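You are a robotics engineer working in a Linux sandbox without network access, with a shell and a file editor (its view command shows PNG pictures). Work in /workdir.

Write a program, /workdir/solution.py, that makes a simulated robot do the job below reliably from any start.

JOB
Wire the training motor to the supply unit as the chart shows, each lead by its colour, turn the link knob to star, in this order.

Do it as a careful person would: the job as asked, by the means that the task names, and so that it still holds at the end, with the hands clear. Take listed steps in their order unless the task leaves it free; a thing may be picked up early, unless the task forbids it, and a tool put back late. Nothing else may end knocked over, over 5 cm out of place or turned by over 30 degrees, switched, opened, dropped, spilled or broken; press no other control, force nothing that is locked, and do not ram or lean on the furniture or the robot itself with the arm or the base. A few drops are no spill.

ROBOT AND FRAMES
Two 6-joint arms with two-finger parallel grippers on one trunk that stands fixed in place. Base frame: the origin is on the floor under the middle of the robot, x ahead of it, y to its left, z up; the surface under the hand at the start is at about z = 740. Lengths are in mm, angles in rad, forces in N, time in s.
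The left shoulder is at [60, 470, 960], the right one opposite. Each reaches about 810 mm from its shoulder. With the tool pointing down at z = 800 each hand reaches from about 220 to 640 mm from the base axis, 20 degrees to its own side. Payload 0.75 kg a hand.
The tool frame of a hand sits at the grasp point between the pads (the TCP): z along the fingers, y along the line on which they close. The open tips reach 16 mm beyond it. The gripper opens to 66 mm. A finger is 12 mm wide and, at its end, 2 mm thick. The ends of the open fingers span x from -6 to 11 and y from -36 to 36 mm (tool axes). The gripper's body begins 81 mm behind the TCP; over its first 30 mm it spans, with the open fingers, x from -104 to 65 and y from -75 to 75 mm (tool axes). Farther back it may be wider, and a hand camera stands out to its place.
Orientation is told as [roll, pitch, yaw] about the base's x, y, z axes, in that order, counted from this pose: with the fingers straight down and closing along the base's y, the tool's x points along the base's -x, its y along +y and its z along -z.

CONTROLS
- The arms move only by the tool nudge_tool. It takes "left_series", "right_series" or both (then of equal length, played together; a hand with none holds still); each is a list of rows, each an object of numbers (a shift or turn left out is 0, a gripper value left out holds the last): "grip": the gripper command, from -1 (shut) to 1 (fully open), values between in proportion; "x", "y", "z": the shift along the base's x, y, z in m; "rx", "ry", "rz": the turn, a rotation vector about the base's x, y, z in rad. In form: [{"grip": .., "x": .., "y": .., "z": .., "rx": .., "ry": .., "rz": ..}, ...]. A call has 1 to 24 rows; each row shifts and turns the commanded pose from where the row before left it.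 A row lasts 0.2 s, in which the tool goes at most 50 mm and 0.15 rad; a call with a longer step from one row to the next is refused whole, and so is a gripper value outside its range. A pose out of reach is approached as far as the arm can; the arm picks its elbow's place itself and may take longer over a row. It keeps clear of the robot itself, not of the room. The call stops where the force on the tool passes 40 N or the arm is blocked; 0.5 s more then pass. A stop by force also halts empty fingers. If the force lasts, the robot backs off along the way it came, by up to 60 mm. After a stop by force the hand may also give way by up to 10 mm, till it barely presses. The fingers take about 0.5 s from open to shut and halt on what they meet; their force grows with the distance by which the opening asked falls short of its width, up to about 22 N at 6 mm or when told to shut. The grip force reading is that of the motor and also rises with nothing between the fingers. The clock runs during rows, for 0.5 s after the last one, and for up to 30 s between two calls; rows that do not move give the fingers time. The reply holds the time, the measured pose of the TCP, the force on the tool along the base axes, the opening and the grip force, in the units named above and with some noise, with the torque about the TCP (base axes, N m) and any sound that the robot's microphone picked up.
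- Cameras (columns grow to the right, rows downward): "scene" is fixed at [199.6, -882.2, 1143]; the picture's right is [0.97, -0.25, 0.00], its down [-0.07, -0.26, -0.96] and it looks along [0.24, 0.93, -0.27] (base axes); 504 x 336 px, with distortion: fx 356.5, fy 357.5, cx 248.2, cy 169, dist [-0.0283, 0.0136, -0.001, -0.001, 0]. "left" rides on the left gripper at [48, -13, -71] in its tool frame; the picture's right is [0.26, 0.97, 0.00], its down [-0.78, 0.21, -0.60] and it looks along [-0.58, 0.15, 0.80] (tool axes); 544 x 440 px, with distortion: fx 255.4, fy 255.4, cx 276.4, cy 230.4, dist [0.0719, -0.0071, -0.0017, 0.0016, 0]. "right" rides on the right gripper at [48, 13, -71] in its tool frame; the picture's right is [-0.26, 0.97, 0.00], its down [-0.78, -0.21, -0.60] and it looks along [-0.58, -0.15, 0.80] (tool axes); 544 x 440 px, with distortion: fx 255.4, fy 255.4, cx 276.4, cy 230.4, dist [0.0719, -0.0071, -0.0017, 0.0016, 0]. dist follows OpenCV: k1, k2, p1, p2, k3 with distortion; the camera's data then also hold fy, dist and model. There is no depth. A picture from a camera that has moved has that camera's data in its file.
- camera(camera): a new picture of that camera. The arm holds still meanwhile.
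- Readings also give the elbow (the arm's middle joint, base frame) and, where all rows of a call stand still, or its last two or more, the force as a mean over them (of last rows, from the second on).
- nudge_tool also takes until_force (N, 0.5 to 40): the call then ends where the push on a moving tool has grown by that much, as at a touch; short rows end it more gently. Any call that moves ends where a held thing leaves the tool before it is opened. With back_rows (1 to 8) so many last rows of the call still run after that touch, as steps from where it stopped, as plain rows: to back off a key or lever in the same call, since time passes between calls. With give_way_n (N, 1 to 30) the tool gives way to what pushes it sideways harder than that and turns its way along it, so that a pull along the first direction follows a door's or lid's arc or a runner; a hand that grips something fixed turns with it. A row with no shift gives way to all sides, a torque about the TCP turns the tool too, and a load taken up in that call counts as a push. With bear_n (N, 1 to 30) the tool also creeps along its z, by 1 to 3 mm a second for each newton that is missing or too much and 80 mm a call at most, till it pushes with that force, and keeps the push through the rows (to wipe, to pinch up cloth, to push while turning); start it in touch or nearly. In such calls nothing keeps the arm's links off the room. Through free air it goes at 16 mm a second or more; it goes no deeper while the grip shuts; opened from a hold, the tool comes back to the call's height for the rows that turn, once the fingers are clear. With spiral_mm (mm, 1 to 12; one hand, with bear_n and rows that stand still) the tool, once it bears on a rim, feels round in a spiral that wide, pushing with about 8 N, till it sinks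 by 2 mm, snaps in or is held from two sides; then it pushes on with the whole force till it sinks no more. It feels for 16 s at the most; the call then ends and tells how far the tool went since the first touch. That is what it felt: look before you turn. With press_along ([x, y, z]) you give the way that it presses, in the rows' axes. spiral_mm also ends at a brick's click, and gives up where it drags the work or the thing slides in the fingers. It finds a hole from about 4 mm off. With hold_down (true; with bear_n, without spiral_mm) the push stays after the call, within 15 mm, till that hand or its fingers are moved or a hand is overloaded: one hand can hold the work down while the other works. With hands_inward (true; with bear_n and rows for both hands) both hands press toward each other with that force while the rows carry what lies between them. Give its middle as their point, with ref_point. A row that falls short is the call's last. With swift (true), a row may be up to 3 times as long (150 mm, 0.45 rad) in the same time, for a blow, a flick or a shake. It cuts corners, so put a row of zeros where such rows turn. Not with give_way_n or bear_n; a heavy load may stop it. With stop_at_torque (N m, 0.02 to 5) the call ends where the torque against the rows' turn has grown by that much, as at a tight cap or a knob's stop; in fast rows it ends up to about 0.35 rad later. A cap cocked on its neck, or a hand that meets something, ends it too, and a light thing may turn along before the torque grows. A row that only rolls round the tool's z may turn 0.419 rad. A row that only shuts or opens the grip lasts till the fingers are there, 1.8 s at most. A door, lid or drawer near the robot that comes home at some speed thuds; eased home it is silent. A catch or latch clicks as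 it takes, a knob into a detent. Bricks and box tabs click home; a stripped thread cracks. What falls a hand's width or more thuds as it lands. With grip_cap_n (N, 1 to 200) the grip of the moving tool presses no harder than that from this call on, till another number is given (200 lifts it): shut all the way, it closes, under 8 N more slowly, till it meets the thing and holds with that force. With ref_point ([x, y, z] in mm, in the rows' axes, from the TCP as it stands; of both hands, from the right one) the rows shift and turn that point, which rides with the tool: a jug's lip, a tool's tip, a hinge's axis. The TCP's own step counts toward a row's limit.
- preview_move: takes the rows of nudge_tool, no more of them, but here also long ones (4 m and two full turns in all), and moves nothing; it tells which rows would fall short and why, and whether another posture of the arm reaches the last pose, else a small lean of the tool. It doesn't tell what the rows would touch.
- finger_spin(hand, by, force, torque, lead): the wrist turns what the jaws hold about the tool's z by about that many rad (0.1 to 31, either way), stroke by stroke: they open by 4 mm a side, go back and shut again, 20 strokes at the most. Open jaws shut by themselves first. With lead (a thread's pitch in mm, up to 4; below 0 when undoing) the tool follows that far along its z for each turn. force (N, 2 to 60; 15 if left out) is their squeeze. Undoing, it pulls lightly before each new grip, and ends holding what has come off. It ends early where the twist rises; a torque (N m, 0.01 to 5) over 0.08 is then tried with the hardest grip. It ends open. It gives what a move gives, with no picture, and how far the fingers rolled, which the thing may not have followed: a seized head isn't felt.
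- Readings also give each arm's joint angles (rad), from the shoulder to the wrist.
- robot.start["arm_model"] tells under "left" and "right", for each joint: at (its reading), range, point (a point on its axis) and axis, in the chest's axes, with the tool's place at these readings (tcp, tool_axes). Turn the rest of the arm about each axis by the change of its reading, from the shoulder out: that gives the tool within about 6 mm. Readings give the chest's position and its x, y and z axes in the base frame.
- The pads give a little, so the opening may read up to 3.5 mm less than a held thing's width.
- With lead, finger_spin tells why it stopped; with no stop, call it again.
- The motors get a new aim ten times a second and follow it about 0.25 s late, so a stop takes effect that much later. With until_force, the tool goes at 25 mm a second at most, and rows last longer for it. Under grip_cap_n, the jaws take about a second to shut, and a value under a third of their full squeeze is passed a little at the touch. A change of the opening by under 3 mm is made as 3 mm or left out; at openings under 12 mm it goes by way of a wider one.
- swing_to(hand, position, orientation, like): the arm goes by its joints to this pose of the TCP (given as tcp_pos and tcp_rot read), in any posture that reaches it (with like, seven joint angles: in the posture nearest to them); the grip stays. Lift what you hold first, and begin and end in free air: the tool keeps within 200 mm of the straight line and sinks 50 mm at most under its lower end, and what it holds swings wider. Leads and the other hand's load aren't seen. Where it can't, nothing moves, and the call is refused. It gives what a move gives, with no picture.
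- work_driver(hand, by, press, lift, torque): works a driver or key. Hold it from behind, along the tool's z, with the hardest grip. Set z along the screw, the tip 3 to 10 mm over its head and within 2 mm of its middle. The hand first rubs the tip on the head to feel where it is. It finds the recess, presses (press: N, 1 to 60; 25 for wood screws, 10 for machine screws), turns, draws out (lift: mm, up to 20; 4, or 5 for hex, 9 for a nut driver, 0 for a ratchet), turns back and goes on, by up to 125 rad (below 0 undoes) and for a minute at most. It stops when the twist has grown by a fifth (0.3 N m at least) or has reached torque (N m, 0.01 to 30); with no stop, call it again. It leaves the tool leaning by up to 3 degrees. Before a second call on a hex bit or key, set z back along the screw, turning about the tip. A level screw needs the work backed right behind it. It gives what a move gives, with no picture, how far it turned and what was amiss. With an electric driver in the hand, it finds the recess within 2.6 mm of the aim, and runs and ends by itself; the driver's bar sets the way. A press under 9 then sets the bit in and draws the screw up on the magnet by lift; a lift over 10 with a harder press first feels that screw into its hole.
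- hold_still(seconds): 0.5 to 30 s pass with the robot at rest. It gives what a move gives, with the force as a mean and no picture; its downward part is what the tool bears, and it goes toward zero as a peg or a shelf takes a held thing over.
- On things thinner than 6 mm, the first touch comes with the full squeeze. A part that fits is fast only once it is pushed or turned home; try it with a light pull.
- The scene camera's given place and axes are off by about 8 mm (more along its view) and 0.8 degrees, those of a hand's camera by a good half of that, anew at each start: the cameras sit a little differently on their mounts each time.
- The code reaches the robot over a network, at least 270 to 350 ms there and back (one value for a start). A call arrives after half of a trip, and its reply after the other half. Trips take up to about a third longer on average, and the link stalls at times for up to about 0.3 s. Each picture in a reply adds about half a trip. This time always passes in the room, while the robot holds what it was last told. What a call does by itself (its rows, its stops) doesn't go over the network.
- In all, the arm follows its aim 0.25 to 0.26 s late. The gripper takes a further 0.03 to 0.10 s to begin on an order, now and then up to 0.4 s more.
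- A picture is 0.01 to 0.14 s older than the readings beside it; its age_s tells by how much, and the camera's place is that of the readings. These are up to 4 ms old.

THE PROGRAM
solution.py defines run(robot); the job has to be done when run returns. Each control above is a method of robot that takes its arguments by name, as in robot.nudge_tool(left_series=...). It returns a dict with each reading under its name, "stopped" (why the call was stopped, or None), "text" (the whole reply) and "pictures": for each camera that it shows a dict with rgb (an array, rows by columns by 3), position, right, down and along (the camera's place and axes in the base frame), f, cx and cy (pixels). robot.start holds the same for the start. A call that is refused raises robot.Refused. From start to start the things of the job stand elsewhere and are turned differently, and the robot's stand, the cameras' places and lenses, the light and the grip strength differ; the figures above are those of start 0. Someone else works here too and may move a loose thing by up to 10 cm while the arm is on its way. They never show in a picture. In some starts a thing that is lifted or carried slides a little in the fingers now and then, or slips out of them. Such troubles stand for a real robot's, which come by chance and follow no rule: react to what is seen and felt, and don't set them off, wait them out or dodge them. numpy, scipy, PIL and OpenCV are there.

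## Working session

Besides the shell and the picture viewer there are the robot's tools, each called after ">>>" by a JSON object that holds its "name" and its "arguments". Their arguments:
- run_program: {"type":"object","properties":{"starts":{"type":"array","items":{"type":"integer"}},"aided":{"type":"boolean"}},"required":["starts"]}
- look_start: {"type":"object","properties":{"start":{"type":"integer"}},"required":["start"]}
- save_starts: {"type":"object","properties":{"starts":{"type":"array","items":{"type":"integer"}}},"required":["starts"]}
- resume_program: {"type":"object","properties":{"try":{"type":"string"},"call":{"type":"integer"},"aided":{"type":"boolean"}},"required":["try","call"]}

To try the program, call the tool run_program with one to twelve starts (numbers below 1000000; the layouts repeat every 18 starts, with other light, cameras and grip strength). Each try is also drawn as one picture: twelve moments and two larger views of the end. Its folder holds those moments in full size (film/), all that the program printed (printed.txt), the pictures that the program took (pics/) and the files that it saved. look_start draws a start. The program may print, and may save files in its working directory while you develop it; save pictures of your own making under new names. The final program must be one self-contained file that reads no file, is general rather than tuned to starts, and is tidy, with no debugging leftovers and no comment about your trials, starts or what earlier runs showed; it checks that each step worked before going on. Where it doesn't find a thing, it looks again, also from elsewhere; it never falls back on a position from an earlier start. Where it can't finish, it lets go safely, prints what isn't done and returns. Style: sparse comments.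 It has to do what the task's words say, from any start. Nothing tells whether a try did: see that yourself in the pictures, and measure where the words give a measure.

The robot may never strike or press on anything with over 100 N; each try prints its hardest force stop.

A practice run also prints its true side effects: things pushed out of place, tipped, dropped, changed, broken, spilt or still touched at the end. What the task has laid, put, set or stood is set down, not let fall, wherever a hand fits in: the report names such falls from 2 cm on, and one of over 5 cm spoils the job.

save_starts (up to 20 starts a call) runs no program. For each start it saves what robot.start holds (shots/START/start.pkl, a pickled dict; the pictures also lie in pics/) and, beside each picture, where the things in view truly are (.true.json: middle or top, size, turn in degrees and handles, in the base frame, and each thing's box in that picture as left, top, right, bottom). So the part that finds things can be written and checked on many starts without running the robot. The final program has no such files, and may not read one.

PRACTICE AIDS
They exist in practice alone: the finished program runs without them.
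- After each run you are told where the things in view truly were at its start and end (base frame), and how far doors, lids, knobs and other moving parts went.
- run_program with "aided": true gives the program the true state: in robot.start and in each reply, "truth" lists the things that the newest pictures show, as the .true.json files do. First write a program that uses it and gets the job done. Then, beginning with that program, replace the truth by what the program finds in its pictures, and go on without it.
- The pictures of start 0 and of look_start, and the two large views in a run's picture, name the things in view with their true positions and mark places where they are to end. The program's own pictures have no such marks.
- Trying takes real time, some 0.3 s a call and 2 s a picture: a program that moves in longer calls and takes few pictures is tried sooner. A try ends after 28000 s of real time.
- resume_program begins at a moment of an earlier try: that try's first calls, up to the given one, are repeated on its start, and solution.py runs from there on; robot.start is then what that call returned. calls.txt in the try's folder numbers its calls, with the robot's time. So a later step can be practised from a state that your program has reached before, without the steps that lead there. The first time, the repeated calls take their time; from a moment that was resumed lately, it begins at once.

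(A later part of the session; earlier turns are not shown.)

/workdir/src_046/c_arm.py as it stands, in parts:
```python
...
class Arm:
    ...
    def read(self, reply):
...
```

View /workdir/v/a.png

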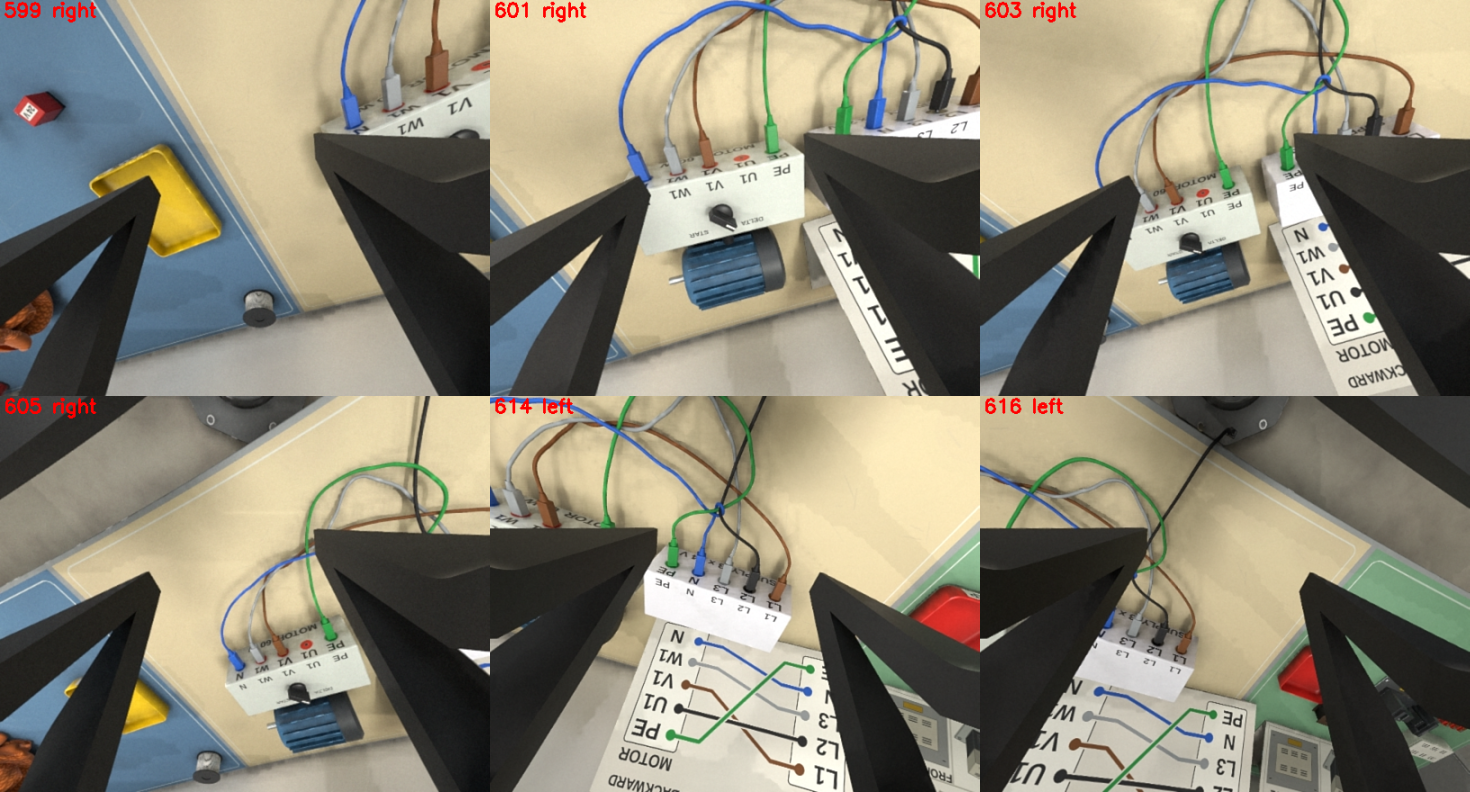

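>>> {"name": "run_program", "arguments": {"starts": [1027], "aided": true}}

```text
start 1027: the program ran to its end; ended at 314 s after 165 calls; force stops 1, the hardest at 40 N; side effects: none; picture: runs/047_start1027/film.png
truly, at the start (base frame, mm): brown lead middle [373.0, -125.0, 743.0]; brown plug middle [394.0, 135.0, 746.0], turned 27.0 degrees; brown plug middle [358.0, -387.0, 746.0], turned 156.0 degrees; black lead middle [493.0, -144.0, 745.0]; black plug middle [511.0, 116.0, 746.0], turned -91.0 degrees; black plug middle [478.0, -406.0, 746.0], turned 51.0 degrees; grey lead middle [372.0, 39.0, 744.0]; grey plug middle [391.0, 298.0, 746.0], turned 7.0 degrees; grey plug middle [381.0, -221.0, 747.0], turned -87.0 degrees; blue lead middle [489.0, -3.0, 743.0]; blue plug middle [522.0, 250.0, 746.0], turned 95.0 degrees; blue plug middle [431.0, -249.0, 746.0], turned 169.0 degrees; green lead middle [470.0, 47.0, 743.0]; green plug middle [441.0, 307.0, 746.0], turned 108.0 degrees; green plug middle [511.0, -212.0, 746.0], turned 63.0 degrees; link knob middle [582.0, -170.0, 830.0], turned to -45.0 degrees (shut -45.0, open 45.0)
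truly, at the end (base frame, mm): brown lead middle [374.0, -125.0, 743.0]; brown plug middle [394.0, 135.0, 746.0], turned 22.0 degrees; brown plug middle [358.0, -387.0, 746.0], turned 137.0 degrees; black lead middle [488.0, -145.0, 744.0]; black plug middle [511.0, 115.0, 746.0], turned 139.0 degrees; black plug middle [478.0, -406.0, 746.0], turned 22.0 degrees; grey lead middle [371.0, 39.0, 744.0]; grey plug middle [390.0, 297.0, 746.0], turned 11.0 degrees; grey plug middle [381.0, -221.0, 747.0], turned -87.0 degrees; blue lead middle [466.0, -54.0, 753.0]; blue plug middle [522.0, 40.0, 788.0], turned -93.0 degrees; blue plug middle [412.0, -262.0, 746.0], turned -179.0 degrees; green lead middle [432.0, -72.0, 754.0]; green plug middle [522.0, 0.0, 788.0], turned -90.0 degrees; green plug middle [523.0, -244.0, 746.0], turned 154.0 degrees; link knob middle [582.0, -170.0, 830.0], turned to -45.0 degrees (shut -45.0, open 45.0)
truly, parts that move: link knob turns from -45 (shut) to 45 (open) degrees: -45 at the start, -45 to -45 on the way, -45 at the end
Trying anew: the left hand has no clear way.
CRASH
```

```bash
cd /workdir; cp final_046.py solution.py; awk -F'[][]' '$2>=130' runs/047_start1027/log.txt | grep -vE "survey|  in |push" | cut -c1-230 | head -40
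```

```text
[131] SEATED supply blue T[522  40 788] t90
[131] TASK black supply left 15.0 [515.18 105.36 743.59] ASIDE
[134] view 36 above black
[134] grasp left 0.0 inf None
[134] grasp left 0.0 9.13 (array([503.93,  57.76, 740.58]), array([ 0,  0, -3]), array([20., 20.]), 20)
[134] grasp right 0.0 inf None
[138] view 37 cord black
[141] STOP stopped in row 1 (left hand): the force on the tool passed its limit at 40 N (the readings are from after the stop); the commanded pose is now the measured one
[141] pinched [ 3.05 -1.45  4.29] 6.6 [ 1.8 -0.7  0.2]
[141] TROUBLE Trouble('the left hand has no clear way')
[141] recover [(6.6, True, 0, array([502.  ,  60.27, 756.72])), (66.0, False, 66.0, array([ 299.62, -426.22, 1028.52]))]
[143] recovered [(19.8, False, 20, array([495.41,  68.86, 790.79])), (66.0, False, 66.0, array([ 299.62, -426.22, 1028.52]))]
[165] loose brown[ 361 -381]1.67 brown[397 125]1.67 black[514 103]1.61 black[ 481 -400]1.58 grey[392 288]1.63 grey[ 383 -215]1.61 blue[ 414 -256]1.67 green[ 526 -238]1.47
[165] CRASH Traceback (most recent call last):
    note("loose", *[f"{p.colour}{p.place[:2].astype(int)}{p.score:.2f}" for p in self.loose])  #D
```

```bash
cd /workdir && python - <<'EOF'
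import glob,re
for f in sorted(glob.glob('runs/0[34]*/log.txt')):
    L=open(f).read().splitlines()
    for i,l in enumerate(L):
        if '] pinched' in l:
            g=[x for x in L[max(0,i-7):i] if '] grasp' in x and '(array' in x]
            nxt=next((x for x in L[i+1:] if re.search('TROUBLE|put down',x)),'')
            print(f[5:-8],re.sub(r'array|\s+',' ',g[-1])[6:120] if g else '','|',l.split('pinched')[1][:52],'|',nxt[6:62])
        if '] RAKE' in l:
            print(f[5:-8],l[:70],'=>',[x[:60] for x in L[i+1:] if re.search('TROUBLE|TASK|grasp',x)][:2])
EOF
grep -n "opening < 2\|opening > 2\|opening > 1\|1 < arm.opening" src/*.py | cut -c1-150
```

```text
030_start19 [134] RAKE left -27 0 0 22.02 [-1.  0.  0.] => ['[142] TASK grey supply left 15.0 [393.36 287.57 745.34] ', '[145] grasp left 0.0 0.38 (True, array([-4. ,  0. , -2.8]), ']
030_start19 grasp right 0.54 10.1 ( ([362.83, -89.32, 741.68]),  ([ 0, 0, -3]),  ([0., 0.]), 20) |  [0.6  0.78 2.71] 2.7 [3.1 3.9 8.7] | TROUBLE the right hand met something on its way
030_start19 grasp right 0.0 5.68 ( ([ 380.71, -243.39, 741.72]),  ([ 0, 0, -3]),  ([0., 0.]), 20) |  [-1.25  0.14 -0.42] 1.5 [-4.9 -1.   5.9] | put down [ 414.22 -200.59  745.74] 1.5
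030_start22 grasp right 0.0 7.56 ( ([ 418.79, -282.72, 742.19]),  ([ 0, 0, -3]),  ([0., 0.]), 20) |  [-0.2   1.02  2.43] 4.6 [-2.   0.5 13.5] | put down [ 289.71 -274.28  748.56] 4.1
030_start32 grasp right 0.0 6.85 ( ([ 485.69, -240.31, 744.09]),  ([ 0, 0, -3]),  ([ 0., 10.]), 20) |  [0.28 0.61 0.43] 2.8 [-7.4 -3.3  2.3] | put down [ 367.18 -249.79  750.34] 2.8
031_start22 grasp right 0.0 2.44 ( ([ 351.25, -128.75, 742.97]),  ([ 0, 0, -3]),  ([0., 0.]), 20) |  [ 0.38  2.41 -0.55] 2.2 [-4.9 -4.6  3.3] | put down [331.65  22.97 747.1 ] 2.2
032_start37 [214] RAKE right -27 0 0 9.82 [-1. -0.  0.] => ['[223] TASK grey motor right 15.0 [ 382.71 -215.38  747.83] ', '[227] grasp right 0.0 1.61 (True, array([-8. ,  0. , -2.8]),']
032_start37 [294] RAKE left -27 0 0 14.24 [-1.  0.  0.] => ['[302] TASK black supply left 15.0 [489.89 112.43 745.97] ', '[305] grasp left 0.0 0.38 (True, array([-4. ,  0. , -2.8]), ']
032_start40 grasp right 0.0 5.68 ( ([ 378.97, -274.87, 742.26]),  ([ 0, 0, -3]),  ([0., 0.]), 20) |  [-0.08 -0.77 -0.45] 1.8 [-2.4 -1.1  4.4] | put down [ 310.37 -249.23  748.19] 1.8
032_start42 grasp right 0.22 8.71 ( ([393.87, 99.53, 741.51]),  ([ 0, 0, -3]),  ([ 20., -10.]), 20) |  [ 0.44 -0.47 -0.27] 2.0 [-4.6  7.9  2.5] | put down [322.47 124.9  749.39] 2.0
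032_start48 grasp right 0.01 1.06 ( ([313.75, -2.5 , 743.03]),  ([ 0, 0, -3]),  ([0., 0.]), 20) |  [-0.21 -1.01 -0.29] 2.3 [-3.4  4.6  9.5] | put down [363.68 148.27 747.27] 2.3
032_start48 grasp right 0.03 3.83 ( ([377.5 , 13.75, 743.03]),  ([ 0, 0, -3]),  ([0., 0.]), 20) |  [ 2.73  0.71 -0.04] 2.3 [ 3.  -2.4  8.1] | put down [362.92 172.11 749.44] 2.3
032_start48 grasp right 0.03 8.9 ( ([395. , -27.5 , 743.03]),  ([ 0, 0, -3]),  ([0., 0.]), 20) |  [ 0.31 -0.13  0.18] 2.0 [-0.4  0.7  5.9] | put down [362.97 200.63 747.54] 2.0
032_start48 grasp right 0.01 8.1 ( ([403.75, 106.25, 743.03]),  ([ 0, 0, -3]),  ([ 20., -20.]), 20) |  [ 0.27  1.47 -0.09] 2.3 [ 2.7 -4.   8.8] | put down [365.67 273.95 749.62] 2.3
032_start49 grasp right 0.0 7.43 ( ([458.61, 41.57, 743.08]),  ([ 0, 0, -3]),  ([ 20., -10.]), 20) |  [-0.39  0.13  0.76] 1.9 [-5.1  6.   3.8] | put down [349.97 175.04 749.92] 1.9
038_start109 grasp right 0.0 8.42 ( ([ 498.04, -215.44, 740.51]),  ([ 0, 0, -3]),  ([20., 10.]), 20) |  [-0.29  3.88  4.66] 3.6 [-8.4 -4.1  8.4] | TROUBLE the right hand met something on its way
038_start148 grasp right 0.0 6.82 ( ([ 432.61, -280.77, 741.67]),  ([ 0, 0, -3]),  ([ 0., 10.]), 20) |  [-0.1   0.34  1.02] 2.0 [-7.5 -4.7  7.8] | put down [ 268.13 -324.94  747.69] 2.0
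038_start48 grasp right 0.0 5.95 ( ([438.15, -53.43, 742.75]),  ([ 0, 0, -3]),  ([0., 0.]), 20) |  [-0.4  -0.06 -0.08] 2.3 [-1.5 -0.9  6.1] | put down [ 407.37 -101.41  746.98] 2.3
040_start1000 grasp right 0.0 5.86 ( ([ 469.7 , -118.43, 743.51]),  ([ 0, 0, -3]),  ([0., 0.]), 20) |  [3.12 1.45 0.97] 2.4 [-5.  -4.8  2.1] | put down [320.28 -52.69 749.12] 2.4
040_start1000 grasp right 0.0 5.68 ( ([323.88, -69.38, 744.17]),  ([ 0, 0, -3]),  ([0., 0.]), 20) |  [ 0.57  0.67 -0.45] 2.1 [2.  2.7 4.2] | put down [411.21 -51.1  750.39] 2.1
040_start1003 grasp right 0.0 6.04 ( ([ 473.18, -351.43, 743. ]),  ([ 0, 0, -3]),  ([0., 0.]), 20) |  [-0.3  -0.71 -0.49] 2.2 [ 0.5 -0.4  3.1] | put down [ 325.45 -324.02  750.27] 2.2
040_start1009 [136] RAKE left -27 0 3.14 19.92 [-1.  0.  0.] => ['[145] TASK grey supply left 15.0 [392.11 286.84 745.43] ', '[149] grasp left 0.0 0.38 (True, array([-4. ,  0. , -2.8]), ']
045_start1014 grasp right 0.0 6.41 ( ([455.43, -83.84, 740.86]),  ([ 0, 0, -3]),  ([0., 0.]), 20) |  [-0.04 -0.4   0.04] 2.3 [1.6 0.  1.4] | put down [ 367.74 -325.06  747.85] 2.1
045_start1014 grasp left 0.04 12.97 ( ([466.57, 77.85, 741.11]),  ([ 0, 0, -3]),  ([ 0., -20.]), 20) |  [-2.   -3.14  2.39] 2.1 [-6.2  2.8  9.2] | TROUBLE Trouble('the left hand met something on its way'
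045_start1014 grasp left 0.0 8.24 ( ([451.82, 113.2 , 741.1 ]),  ([ 0, 0, -3]),  ([0., 0.]), 20) |  [-0.09  0.35 -0.16] 0.0 [-0.1  2.1  4.3] | TROUBLE Trouble('the fingers did not close on the black 
045_start1014 grasp left 0.0 11.84 ( ([468.62, 114.41, 741.1 ]),  ([ 0, 0, -3]),  ([20., 0.]), 20) |  [ 0.99 -0.48  2.18] 0.0 [-7.7  8.9  7.5] | TROUBLE Trouble('the fingers did not close on the black 
047_start1027 grasp left 0.0 9.13 ( ([503.93, 57.76, 740.58]),  ([ 0, 0, -3]),  ([20., 20.]), 20) |  [ 3.05 -1.45  4.29] 6.6 [ 1.8 -0.7  0.2] | TROUBLE Trouble('the left hand has no clear way')
src/g_job.py:188:        if not 1 < arm.opening < 8:
src/g_job.py:301:        if arm.opening > 1:
src/g_job.py:314:        if arm.opening < 2:
src/g_job.py:390:            if stopped or barred or arm.opening < 2 or depth > PIN_LENGTH + 3.5 or off > 6:
src/g_job.py:400:        return "snap" not in arm.heard and depth < 7 and off < 5 and arm.opening > 2
src/g_job.py:610:            if arm.opening < 2:
```

```bash
cd /workdir && ls && wc -l src/*.py && cmp solution.py final_046.py && echo same
```

```text
build.py
dev.py
devhead.py
devtail.py
err0.py
exp_0.py
exp_a.py
exp_b.py
exp_head.py
exp_k.py
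exp_r.py
exp_s.py
exp_survey.py
exp_t.py
exp_u.py
exp_v.py
final_046.py
fit1.py
fr.pkl
kin0.py
lib0.py
link.py
lint.py
mem.py
mem2.py
mkexp.py
mks0.py
mont.py
p1.py
p2.py
p3.py
p4.py
p40.py
p41.py
p42.py
p5.py
p50.py
p51.py
p52.py
p53.py
p54.py
pics
pm.py
rp.py
runs
sfm.py
sfm2.py
shots
show.py
solution.py
src
src_021
src_027
src_030
src_038
src_040
src_046
start0
summ.py
t1.py
t10.py
t11.py
t12.py
t13.py
t14.py
t15.py
t16.py
t17.py
t18.py
t19.py
t2.py
t20.py
t21.py
t22.py
t23.py
t24.py
t25.py
t26.py
t27.py
t28.py
t29.py
t3.py
t30.py
t31.py
t32.py
t33.py
t34.py
t35.py
t36.py
t37.py
t4.py
t40.py
t41.py
t42.py
t43.py
t44.py
t45.py
t46.py
t47.py
t48.py
t49.py
t5.py
t50.py
t51.py
t52.py
t53.py
t54.py
t55.py
t56.py
t57.py
t6.py
t60.py
t61.py
t62.py
t63.py
t64.py
t65.py
t66.py
t67.py
t68.py
t7.py
t70.py
t71.py
t72.py
t73.py
t74.py
t8.py
t80.py
t81.py
t82.py
t83.py
t84.py
t85.py
t86.py
t9.py
v
wrap.py
   179 src/a_base.py
   167 src/b_calib.py
   199 src/c_arm.py
   279 src/d_see.py
   275 src/e_plug.py
   210 src/f_site.py
   662 src/g_job.py
   101 src/h_knob.py
  2072 total
same
```

```bash
cd /workdir && sed -n 1,420p src/g_job.py
```

```text
# The job: each plug is picked up, carried to its socket and pushed home; then the knob is turned.

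PIN_LENGTH, LOOSE_GAP, RIM_DEPTH = PIN_TIP - HALF_BODY, 2.0, 2.0
PROBES = np.array([(0, 0, 2.4), (0, 0, -2.4), (0, 2.2, 1.3), (0, -2.2, 1.3), (0, 2.2, -1.3), (0, -2.2, -1.3)])
# Force, and the pitch and yaw in degrees by which a plug that sticks is rocked.
PUSHES = [(5, 0, 0), (9, 0, 0), (12, 0, 0), (15, -0.7, 0), (18, -0.7, 0), (21, -0.7, 0), (22, -2.5, 0), (22, 1.5, 0),
          (22, -1.5, 0), (23, -1, 1.5), (23, -1, -1.5), (23, 3, 0), (24, 0, 0), (25, -3.5, 0), (28, -1, 0)]


def levelled(axes):
    """The plug's axes without their roll."""
    left = unit(np.cross(UP, axes[:, 0]))
    return np.column_stack([axes[:, 0], left, np.cross(axes[:, 0], left)])


def in_hand(plug, p, R):
    """The plug in the tool's axes, as the fingers centre and square it."""
    place, along = R.T @ (plug.place - p) * [1, 0, 1], unit(R.T @ plug.axes[:, 0] * [1, 0, 1])
    left = np.array([0.0, -np.sign(along[0]), 0.0])
    return Plug(plug.colour, place, np.column_stack([along, left, np.cross(along, left)]))


def on_tool(held, p, R):
    return Plug(held.colour, p + R @ held.place, R @ held.axes)


class Grasp:
    """The fingertips' place on a plug, the hand's pitch and roll about it, and the opening on the way in."""

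    def __init__(self, along=-4, aside=0, rise=-2.3, pitch=0.26, roll=0.0, opening=24):
        self.spot, self.pitch, self.roll, self.opening = np.array([along, aside, rise]), pitch, roll, opening

    def pose(self, plug):
        axes = levelled(plug.axes)
        R = axes @ turn([self.roll, 0, 0]) @ attitude(0, -self.pitch, 0)
        return plug.place + axes @ self.spot - R @ FINGERTIP, R

    def hold(self, colour):
        plug = Plug(colour, np.zeros(3), np.eye(3))
        return in_hand(plug, *self.pose(plug))


def body_grasps(plug, pitch=None):
    """Grasps on a plug's body with their costs: ones fit for a socket if its pitch is given, else any that lift it."""
    places = (-4, -8, -1) if pitch else (-4, -11, 4, 11)
    pitches = (pitch,) if pitch else np.radians([15, 0, 30, 45, -20])
    rolls = np.radians([0, 8, -8, 14, -14] if pitch else [0, 12, -12, 22, -22])
    for along, (opening, aside), rise, tilt, roll in itertools.product(
            places, ((26, 0), (22, 0), (22, 2), (22, -2), (18, 0)), (-2.8, -1.2, 0.4), pitches, rolls):
        gap = opening / 2 * np.cos(roll) - abs(aside) - HALF_WIDTH
        cost = 0.12 * abs(along + 4) + 16 / gap ** 2 + 0.5 * (rise + 2.8) + 6 * abs(roll) + 2 * abs(tilt - pitches[0])
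        if rise + HALF_WIDTH * abs(roll) < 1.6:
            yield cost + 2.5 * (pitch is None), plug, Grasp(along, aside, rise, tilt, roll, opening)


def cord_grasps(stretches, bench_map):
    """Grasps on stretches of cord, given as a colour, a place, a heading and a cost; each stands in for a plug."""
    for colour, spot, angle, cost in stretches:
        for way, tilt, roll in itertools.product((np.pi, 0), np.radians([0, 20]), np.radians([0, 10, -10, 20, -20])):
            stretch = Plug(colour, [*spot, bench_map.height - 5], turn((angle + way) * UP))
            yield cost + 6 * abs(roll) + 2 * tilt + 0.2 * (way == 0), stretch, Grasp(0, 0, -3, tilt, roll, 20)


def stretches_behind(plug, bench_map):
    track = bench_map.follow_cord(plug)
    return [(plug.colour, track[k, :2], track[k - 1:k + 2, 2].mean(), 5.5 + 0.06 * k) for k in range(3, len(track) - 1)
            if track[k - 1:k + 2, 3].min() > 0.3 and track[1:k, 3].mean() > 0.2]


class Job(Site):
    def __init__(self, robot):
        super().__init__(robot)
        self.tries, self.failures = collections.Counter(), collections.defaultdict(list)
        self.standing_out, self.pushed_again, self.snapped = {}, collections.Counter(), set()
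        self.moved_aside, self.taken_from = set(), None

    def socket(self, name, colour):
        return self.units[name].sockets[self.wiring[colour][name]]

    def socket_pose(self, arm, name, colour, held):
        """A cost and the hand's attitude for this socket, rolled as far as it takes to reach it; None if none does."""
        box, tip, options = self.units[name], held.at([PIN_TIP, 0, 0]), []
        home = self.socket(name, colour) + PIN_LENGTH * box.axes[:, 0]
        others = [plug.solid() for plug in self.seated.values()]
        for roll in np.arange(-12, 42, 3):
            R = box.axes @ turn([-arm.side * np.radians(roll), 0, 0]) @ held.axes.T
            p = home - R @ tip
            if arm.stretch(p, R) <= REACH and self.clearance(p, R, 20, [box.solid()]) > 1:
                room = self.clearance(p, R, 20, others)
                strain = max(0, arm.stretch(p, R) - REACH + 30)
                options.append((abs(roll) + 0.7 * strain + 8 * max(0, 4 - room), R))
        return min(options, key=lambda option: option[0], default=None)

    def hands_for(self, name, colour):
        """The arms that reach this socket, the better first, each with the best pitch of its grasp."""
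        best = []
        for arm in self.arms:
            poses = [(self.socket_pose(arm, name, colour, Grasp(pitch=pitch).hold(colour)), pitch)
                     for pitch in np.radians([15, 21, 27])]
            costs = [(pose[0] + 120 * pitch + 60 * (arm is not self.arms[name == "motor"]), pitch)
                     for pose, pitch in poses if pose]
            if costs:
                best.append((*min(costs), arm))
        return [(arm, pitch) for _, pitch, arm in sorted(best, key=lambda option: option[0])]

    def plan_grasp(self, arm, plug, bench_map, grasps):
        """The least costly of these grasps, given what lies about and what has failed here: cost, target, grasp."""
        solids = self.solids()
        others = [p.solid() for c in COLOURS for p in bench_map.plugs(c)
                  if p.score > 0.8 and np.linalg.norm(p.place - plug.place) > 10]
        clutter = np.max([bench_map.maps[c] for c in COLOURS if c != plug.colour], axis=0)
        # Another cord that lies between the fingers would be caught too.
        foreign = np.max(list(bench_map.foreign(plug.colour).values()), axis=0)
        covered = bench_map.value(foreign, plug.at([[x, y, 0] for x in range(-14, 15, 2) for y in (-3, 0, 3)])).mean()
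        between = [[x, y, 0] for x in (-8, -4, 0, 4, 8) for y in range(-11, 12, 2)]
        failed = [failure for place, *failure in self.failures[plug.colour] if np.linalg.norm(place - plug.place) < 30]
        options, best = [], (np.inf, None, None)
        for cost, target, grasp in grasps:
            along, aside, rise = grasp.spot
            swept = [[x, side * y, 0] for side in (1, -1) for x in along + np.linspace(-6, 6, 5)
                     for y in np.linspace(8.5 if target is plug else 4, grasp.opening / 2 + side * aside + 4, 4)]
            cost += (12 if rise < -2 else 5) * bench_map.value(clutter, target.at(swept)).mean()
            caught = max(0, covered - 0.13) if target is plug else bench_map.value(foreign, target.at(between)).mean()
            cost += 40 * caught
            for on_body, spot, roll in failed:
                apart = np.linalg.norm((target.at(grasp.spot) - spot)[:2])
                alike = apart < (2.5 if on_body else 15) and abs(grasp.roll - roll) < 0.2
                cost += (on_body == (target is plug)) * (2.5 + 2 * alike)
            options.append((cost, target, grasp))
        for cost, target, grasp in sorted(options, key=lambda option: option[0]):
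            if cost >= best[0]:
                break
            p, R = grasp.pose(target)
            low = min(c[2] for side in (1, -1) for c in p + finger_corners(grasp.opening, side)[:4] @ R.T)
            if target is plug and low < min(self.bench(p), plug.place[2] - HALF_WIDTH) or arm.stretch(p, R) > REACH:
                continue
            room = self.clearance(p, R, grasp.opening, solids)
            way_in = [p - 19 * R[:, 2] + rise * UP for rise in (0, 15, 30, 50)]
            clear = room > 1.5 and all(self.clearance(at, R, grasp.opening, solids) > 3 for at in way_in)
            if clear and arm.reaches(p, R):
                cost += 0.6 * max(0, 5 - room) + 1.5 * max(0, 1.5 - self.clearance(p, R, grasp.opening, others))
                best = min(best, (cost, target, grasp), key=lambda option: option[0])
        note("grasp", arm.hand, covered, best[0], best[1] and (best[1] is plug or best[1].place, best[2].spot, np.degrees([best[2].pitch, best[2].roll]), best[2].opening))  #D
        return best

    def find_again(self, arm, plug):
        """Looks at a loose plug from above and sets it where it lies now; returns the picture and its map."""
        lost = False
        for _ in range(4):
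            aim = (plug.at([-45, 0, 0]), 0.0, 290.0, -0.15) if lost else (plug.at([-16, 0, 0]), heading(plug.axes))
            try:
                view = self.look_down(arm, *aim)
            except Trouble:
                break
            keep("above " + plug.colour, view)  #D
            middle = plug.at([-40, 0, 0])[:2]
            bench_map = BenchMap([view], self.solids(3), middle - 160, middle + 160, self.bench(plug.place) + 7.5)
            found = [p for p in self.plugs_in([view], bench_map, plug.colour, plug)
                     if lost or p.score > 1 or np.linalg.norm(p.place - plug.place) < 20]
            if found:
                now = min(found, key=lambda p: np.linalg.norm(p.place - plug.place) - 250 * p.score)
                settled = np.linalg.norm(now.place - plug.place) < 35
                plug.place, plug.axes = now.place, now.axes
                if settled:
                    return view, bench_map
            elif lost:
                break
            lost = not found
        self.loose.remove(plug)
        self.not_there.append(plug)
        raise Trouble(f"the {plug.colour} plug is not seen where it was")

    def hover(self, arm, target, grasp):
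        p, R = grasp.pose(target)
        arm.grip(grasp.opening)
        self.travel(arm, arm.pulled_in(p - 19 * R[:, 2], R), R)
        return p, R

    def pinch_cord(self, arm, stretch, grasp):
        p, R = self.hover(arm, stretch, grasp)
        keep("cord " + stretch.colour, arm.look())  #D
        for back in (7, 0):
            arm.move(p - back * R[:, 2], R)
        arm.grip(0)
        note("pinched", arm.pose[0] - p, arm.opening, arm.force)  #D
        if not 1 < arm.opening < 8:
            self.let_go(arm)
            raise Trouble(f"the fingers did not close on the {stretch.colour} cord")
        arm.held = in_hand(stretch, *arm.pose)

    def take_up(self, plug):
        self.loose.remove(plug)
        for other in self.loose:
            other.under.discard(plug.colour)

    def pick_up(self, arm, plug, grasp, above, squarely):
        self.hover(arm, plug, grasp)
        near = arm.look()
        keep("near " + plug.colour, near)  #D
        seen = self.fit_lying(plug, [above, near])
        check = self.fit_lying(seen, [near], (0.5, 0.5, 0.5, 0.02, 0.02, 0.02), None)
        note("near", seen.place, seen.place[2] - self.bench(seen.place), np.degrees(seen.axes[2, :2]), seen.score, check.score, truth(arm, seen))  #D
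        if check.score < 0.5:
            raise Trouble(f"the {plug.colour} plug has moved")
        p, R = grasp.pose(seen)
        down = levelled(seen.axes) @ attitude(0, -grasp.pitch, 0)[:, 2]
        for back in (14, 10, 5, 0, 0):
            stopped = arm.move(p - back * down, R)
            short = (p - arm.pose[0]) @ down
            if stopped or short < 1 or back < 10 and short > back + 4:
                break
        note("  down", (arm.pose[0] - p) @ seen.axes, arm.force)  #D
        if stopped or short > 2.5:
            self.let_go(arm)
            raise Trouble(f"the fingers do not get down beside the {plug.colour} plug")
        arm.grip(0)
        held = in_hand(seen, *arm.pose)
        note("shut", arm.opening, held.place, np.degrees(np.arcsin(held.axes[2, 0])), truth(arm, on_tool(held, *arm.pose)))  #D
        if not (10.5 < arm.opening < 13.5 if squarely else 3 < arm.opening < 18):
            arm.grip(grasp.opening)
            raise Trouble(f"the fingers did not close on the {plug.colour} plug")
        arm.held = held
        self.take_up(plug)
        up, back = (arm.pulled_in(p - 25 * R[:, 2] - shift * seen.axes[:, 0], R) for shift in (0, 15))
        clear = self.clearance(back, R, arm.opening, self.solids(), held) > 4
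        arm.move(back if clear else up, R, via=[(p - 10 * R[:, 2], R)])

    def rake(self, plug):
        """Draws a plug away from a unit with shut fingers set down behind it; returns whether it could."""
        wall = min((box.solid() for box in self.units.values()), key=lambda s: s.distance(plug.place))
        solids = self.solids(-3)
        arms = sorted(self.arms, key=lambda arm: abs(arm.chain.points[1, 1] - plug.place[1]))
        for along, tilt, arm, yaw in itertools.product((-27, -40, 26), (0, 0.3, -0.3, 0.55, -0.55), arms, (0, np.pi)):
            spot = plug.at([along, 0, 0])
            gap = wall.distance(spot)
            out = unit([*(wall.distance(spot + np.eye(3)[:2]) - gap), 0])
            R = np.column_stack([np.cross(out, UP), out, UP]) @ turn([-0.47, 0, 0]) @ attitude(0, tilt, yaw)
            p = np.r_[(spot - min(gap, 10) * out)[:2], self.bench(spot) + 2] - R @ FINGERTIP
            stroke = [p + ahead * out + rise * UP
                      for ahead, rise in ((8, 60), (8, 30), (0, 20), (0, 9), (0, 0), (30, 0), (60, 0), (60, 40))]
            if gap < 25 and all(self.clearance(at, R, 0, solids) > 0.5 and arm.reaches(at, R) for at in stroke):
                note("RAKE", arm.hand, along, tilt, yaw, gap, out)  #D
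                arm.grip(0)
                self.travel(arm, stroke[1], R)
                for at in stroke[2:]:
                    arm.move(at, R, step=10)
                    note("  rake", arm.pose[0] - at, arm.force, truth(arm, plug))  #D
                plug.place = plug.place + 35 * out
                return True
        return False

    def draw_out(self, colour, bench_map):
        """Drags a lead whose end is nowhere to be seen toward its other end, so that it comes to lie elsewhere."""
        anchor = ([p for p in self.seated.values() if p.colour == colour]
                  or [Plug(colour, self.socket("supply", colour), np.eye(3))])[0]
        runs = [(spot, angle, np.linalg.norm(spot - anchor.place[:2])) for spot, angle in bench_map.clear_cord(colour)]
        stretches = [(colour, spot, angle, 0.02 * abs(run - 320)) for spot, angle, run in runs
                     if 120 < run < LEAD_LENGTH]
        options = [(*self.plan_grasp(arm, anchor, bench_map, cord_grasps(stretches, bench_map)), arm)
                   for arm in self.arms]
        _, stretch, grasp, arm = min(options, key=lambda option: option[0])
        note("DRAW OUT", colour, len(stretches), stretch and stretch.place)  #D
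        if grasp is None:
            raise Trouble(f"the {colour} lead cannot be grasped")
        self.failures[colour].append((anchor.place, False, stretch.place, grasp.roll))
        self.taken_from, way = stretch.place, anchor.at([-140, 0, 0]) - stretch.place
        self.pinch_cord(arm, stretch, grasp)
        self.put_down(arm, stretch.place + way * min(1, 170 / np.linalg.norm(way)))
        self.loose = []

    def open_place(self, name):
        """Before a unit's outer end, where no wired lead comes to lie."""
        box = self.units[name]
        return box.middle + box.axes @ [-150, -130 * self.inward(name), 0]

    def put_down(self, arm, goal):
        """Lays what is held on an open part of the bench, as near the goal as its lead and the arm allow."""
        held, yaw = arm.held, heading(arm.pose[1] @ arm.held.axes)
        front = min(box.middle[0] for box in self.units.values())
        ends = [(p.place, 0.7 if p in self.loose else 3) for p in (*self.loose, *self.seated.values())
                if p.colour == held.colour]

        def cost(spot):
            crowd = sum(max(0, 75 - np.linalg.norm(spot - p.place)) for p in self.loose)
            pull = sum(weight * max(0, np.linalg.norm(spot - end) - 390) for end, weight in ends)
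            return np.linalg.norm((spot - goal)[:2]) + 5 * crowd + pull

        spots = [np.array([x, y, self.bench([x, y])]) for x in np.arange(front - 120, front - 215, -22)
                 for y in np.arange(-350, 351, 25)]
        for spot, twist in itertools.product(sorted(spots, key=cost), (0, 0.6, -0.6)):
            R = turn((yaw + twist) * UP) @ held.axes.T
            p = spot + HALF_WIDTH * UP - R @ held.place
            p[2] += 1.5 + max(0, spot[2] - (p + hand_shape(13) @ R.T)[:, 2].min())
            if self.clearance(p, R, 26, self.solids(), held) > 8 and arm.reaches(p, R, 2.45):
                self.travel(arm, p + 12 * UP, R)
                arm.move(p, R, step=6)
                break
        note("put down", on_tool(held, *arm.pose).place, arm.opening)  #D
        if arm.opening > 1:
            self.loose.append(on_tool(held, *arm.pose))
        self.let_go(arm)

    def let_go(self, arm):
        arm.ease()
        arm.grip(max(20, arm.asked or 0))
        arm.held, (p, R) = None, arm.pose
        arm.move(arm.pulled_in(p - 30 * R[:, 2], R), R, via=[(p - 12 * R[:, 2], R)])

    def check_hold(self, arm):
        """Sees how the plug sits in the fingers now; returns the picture."""
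        held = arm.held
        if arm.opening < 2:
            arm.held = None
            raise Trouble(f"the {held.colour} plug has slipped out")
        view = arm.look()
        keep("held " + held.colour, view, held=(held.place, held.axes))  #D
        seen = fit_plug(on_tool(held, view.tcp, view.tool), [view], (3, 0.4, 2, 0.02, 0.08, 0.02), search=SLIPPED)
        now = Plug(held.colour, view.tool.T @ (seen.place - view.tcp), view.tool.T @ seen.axes)
        # One picture tells the pitch poorly: a small change counts by half.
        change = np.clip(np.arcsin(held.axes[:, 2] @ now.axes[:, 0]) / 2, -0.04, 0.04)
        now = now.moved([0, 0, PIN_TIP * change, 0, change, 0])
        change = (now.at([PIN_TIP, 0, 0]) - held.at([PIN_TIP, 0, 0])) @ held.axes
        note("hold", arm.opening, seen.score, change, np.degrees(held.axes[:, 2] @ now.axes[:, 0]), truth(arm, on_tool(now, *arm.pose)))  #D
        if seen.score < 0.7 or not 10.5 < arm.opening < 13.5:
            raise Trouble(f"the {held.colour} plug sits badly in the fingers")
        arm.held = now
        return view

    def aim_pin(self, arm, name, anew):
        """Brings the pin to the mouth of its hole; returns the hand's attitude."""
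        colour, box = arm.held.colour, self.units[name]
        socket, way = self.socket(name, colour), box.axes[:, 0]
        for _ in range(3):
            pose, tip = self.socket_pose(arm, name, colour, arm.held), arm.held.at([PIN_TIP, 0, 0])
            if pose is None:
                raise Trouble(f"the {colour} plug cannot go in as it is held")
            R = pose[1]
            self.travel(arm, socket - 18 * way + R @ ([0, -7 * arm.side, 0] - tip), R)
            view = self.check_hold(arm)
            if np.linalg.norm(arm.held.at([PIN_TIP, 0, 0]) - tip) < 6:
                break
        else:
            raise Trouble(f"the {colour} plug keeps sliding in the fingers")
        R, tip = (self.socket_pose(arm, name, colour, arm.held) or pose)[1], arm.held.at([PIN_TIP, 0, 0])
        body = on_tool(arm.held, view.tcp, view.tool).solid()
        ring = sight_ring(view, socket, box.axes, hidden=lambda points: body.hides(view, points))
        note("ring", None if ring is None else ring - socket, "roll", np.degrees(np.arcsin((R @ arm.held.axes)[2, 1])), arm.stretch(*arm.pose))  #D
        hole = ring if anew and ring is not None else socket
        # Along the camera's line of sight to the tip, so that an error in its distance does no harm.
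        sight = R @ unit(tip - arm.chain.mount[0])
        for _ in range(3):
            for gap in (12, 6, 2, -1.5):
                arm.move(hole - gap * sight - R @ tip, R)
                note("  in", gap, arm.pose[0] + arm.pose[1] @ tip - (hole - gap * sight), pose_truth(arm, colour, socket))  #D
                miss = arm.pose[0] + arm.pose[1] @ tip - hole
                miss = np.linalg.norm(miss - sight * (miss @ way) / (sight @ way))
                if miss > 14:
                    arm.tugged = True
                    raise Trouble(f"something holds the {colour} plug back")
            if miss < 2:
                break
        return R

    def pin_place(self, arm, name):
        """How deep the pin's tip is in its socket, and how far off the hole's line."""
        plug = on_tool(arm.held, *arm.pose)
        depth, *across = (plug.at([PIN_TIP, 0, 0]) - self.socket(name, plug.colour)) @ self.units[name].axes
        return depth, np.linalg.norm(across)

    def pin_is_in(self, arm, name, least):
        depth, off = self.pin_place(arm, name)
        return depth > least and off < 5

    def push_home(self, arm, name, R, hardest=30):
        """Pushes harder and harder till the plug snaps in, unless its pin is not in the hole."""
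        tip, axes = arm.held.at([PIN_TIP, 0, 0]), self.units[name].axes
        line, aside, depth = None, np.zeros(2), 0.0
        for force, pitch, yaw in PUSHES:
            if "snap" in arm.heard or force > hardest:
                break
            stopped = arm.push(tip, axes[:, 0], axes @ [force, *aside], turn(axes @ np.radians([0, pitch, yaw])) @ R)
            note("  push", force, pitch, yaw, aside, arm.pose[0] + arm.pose[1] @ tip - self.socket(name, arm.held.colour), arm.force, arm.heard, pose_truth(arm, arm.held.colour, self.socket(name, arm.held.colour)))  #D
            # After a stop by force the arm backs off, and may draw the plug out again.
            if "force" in (stopped or ""):
                arm.heard = ""
            before, (depth, off) = depth, self.pin_place(arm, name)
            barred = depth < 4.5 and force >= (12 if depth < before + 0.3 else 18)
            if stopped or barred or arm.opening < 2 or depth > PIN_LENGTH + 3.5 or off > 6:
                break
            # A hand that drifts off the hole's line loads the pin from the side, and jams it.
            across = (arm.pose[0] + arm.pose[1] @ tip) @ axes[:, 1:]
            line = across if line is None or depth < 5 else line
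            aside = np.clip(0.5 * aside + 2.5 * (line - across), -5, 5)
        arm.ease()

    def on_rim(self, arm, name):
        depth, off = self.pin_place(arm, name)
        return "snap" not in arm.heard and depth < 7 and off < 5 and arm.opening > 2

    def probe(self, arm, name, R):
        """Tries places round the one where the pin has met the rim, the likeliest first."""
        tip, way = arm.held.at([PIN_TIP, 0, 0]), self.units[name].axes[:, 0]
        met, sight = arm.pose[0] + arm.pose[1] @ tip, R @ unit(tip - arm.chain.mount[0])
        # The depth of the touch tells how far along the line of sight the tip really is.
        to_hole = self.socket(name, arm.held.colour) + RIM_DEPTH * way - met
        to_hole -= sight * (to_hole @ way) / (sight @ way)
        first, *others = sorted(PROBES @ (R @ arm.held.axes).T, key=lambda step: -step @ to_hole)
        note("to hole", to_hole)  #D
        for step in (first, others[0], -first, others[1]):
            if self.on_rim(arm, name):
                for gap in (9, 6, 4, 2):
                    arm.move(met + step - gap * way - R @ tip, R)
                note("PROBE", step, arm.pose[0] + arm.pose[1] @ tip - met, pose_truth(arm, arm.held.colour, met))  #D
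                self.push_home(arm, name, R)

    def draw_back(self, arm, name, R):
        """Takes the pin out of its socket; returns whether it came."""
        for _ in range(3):
```

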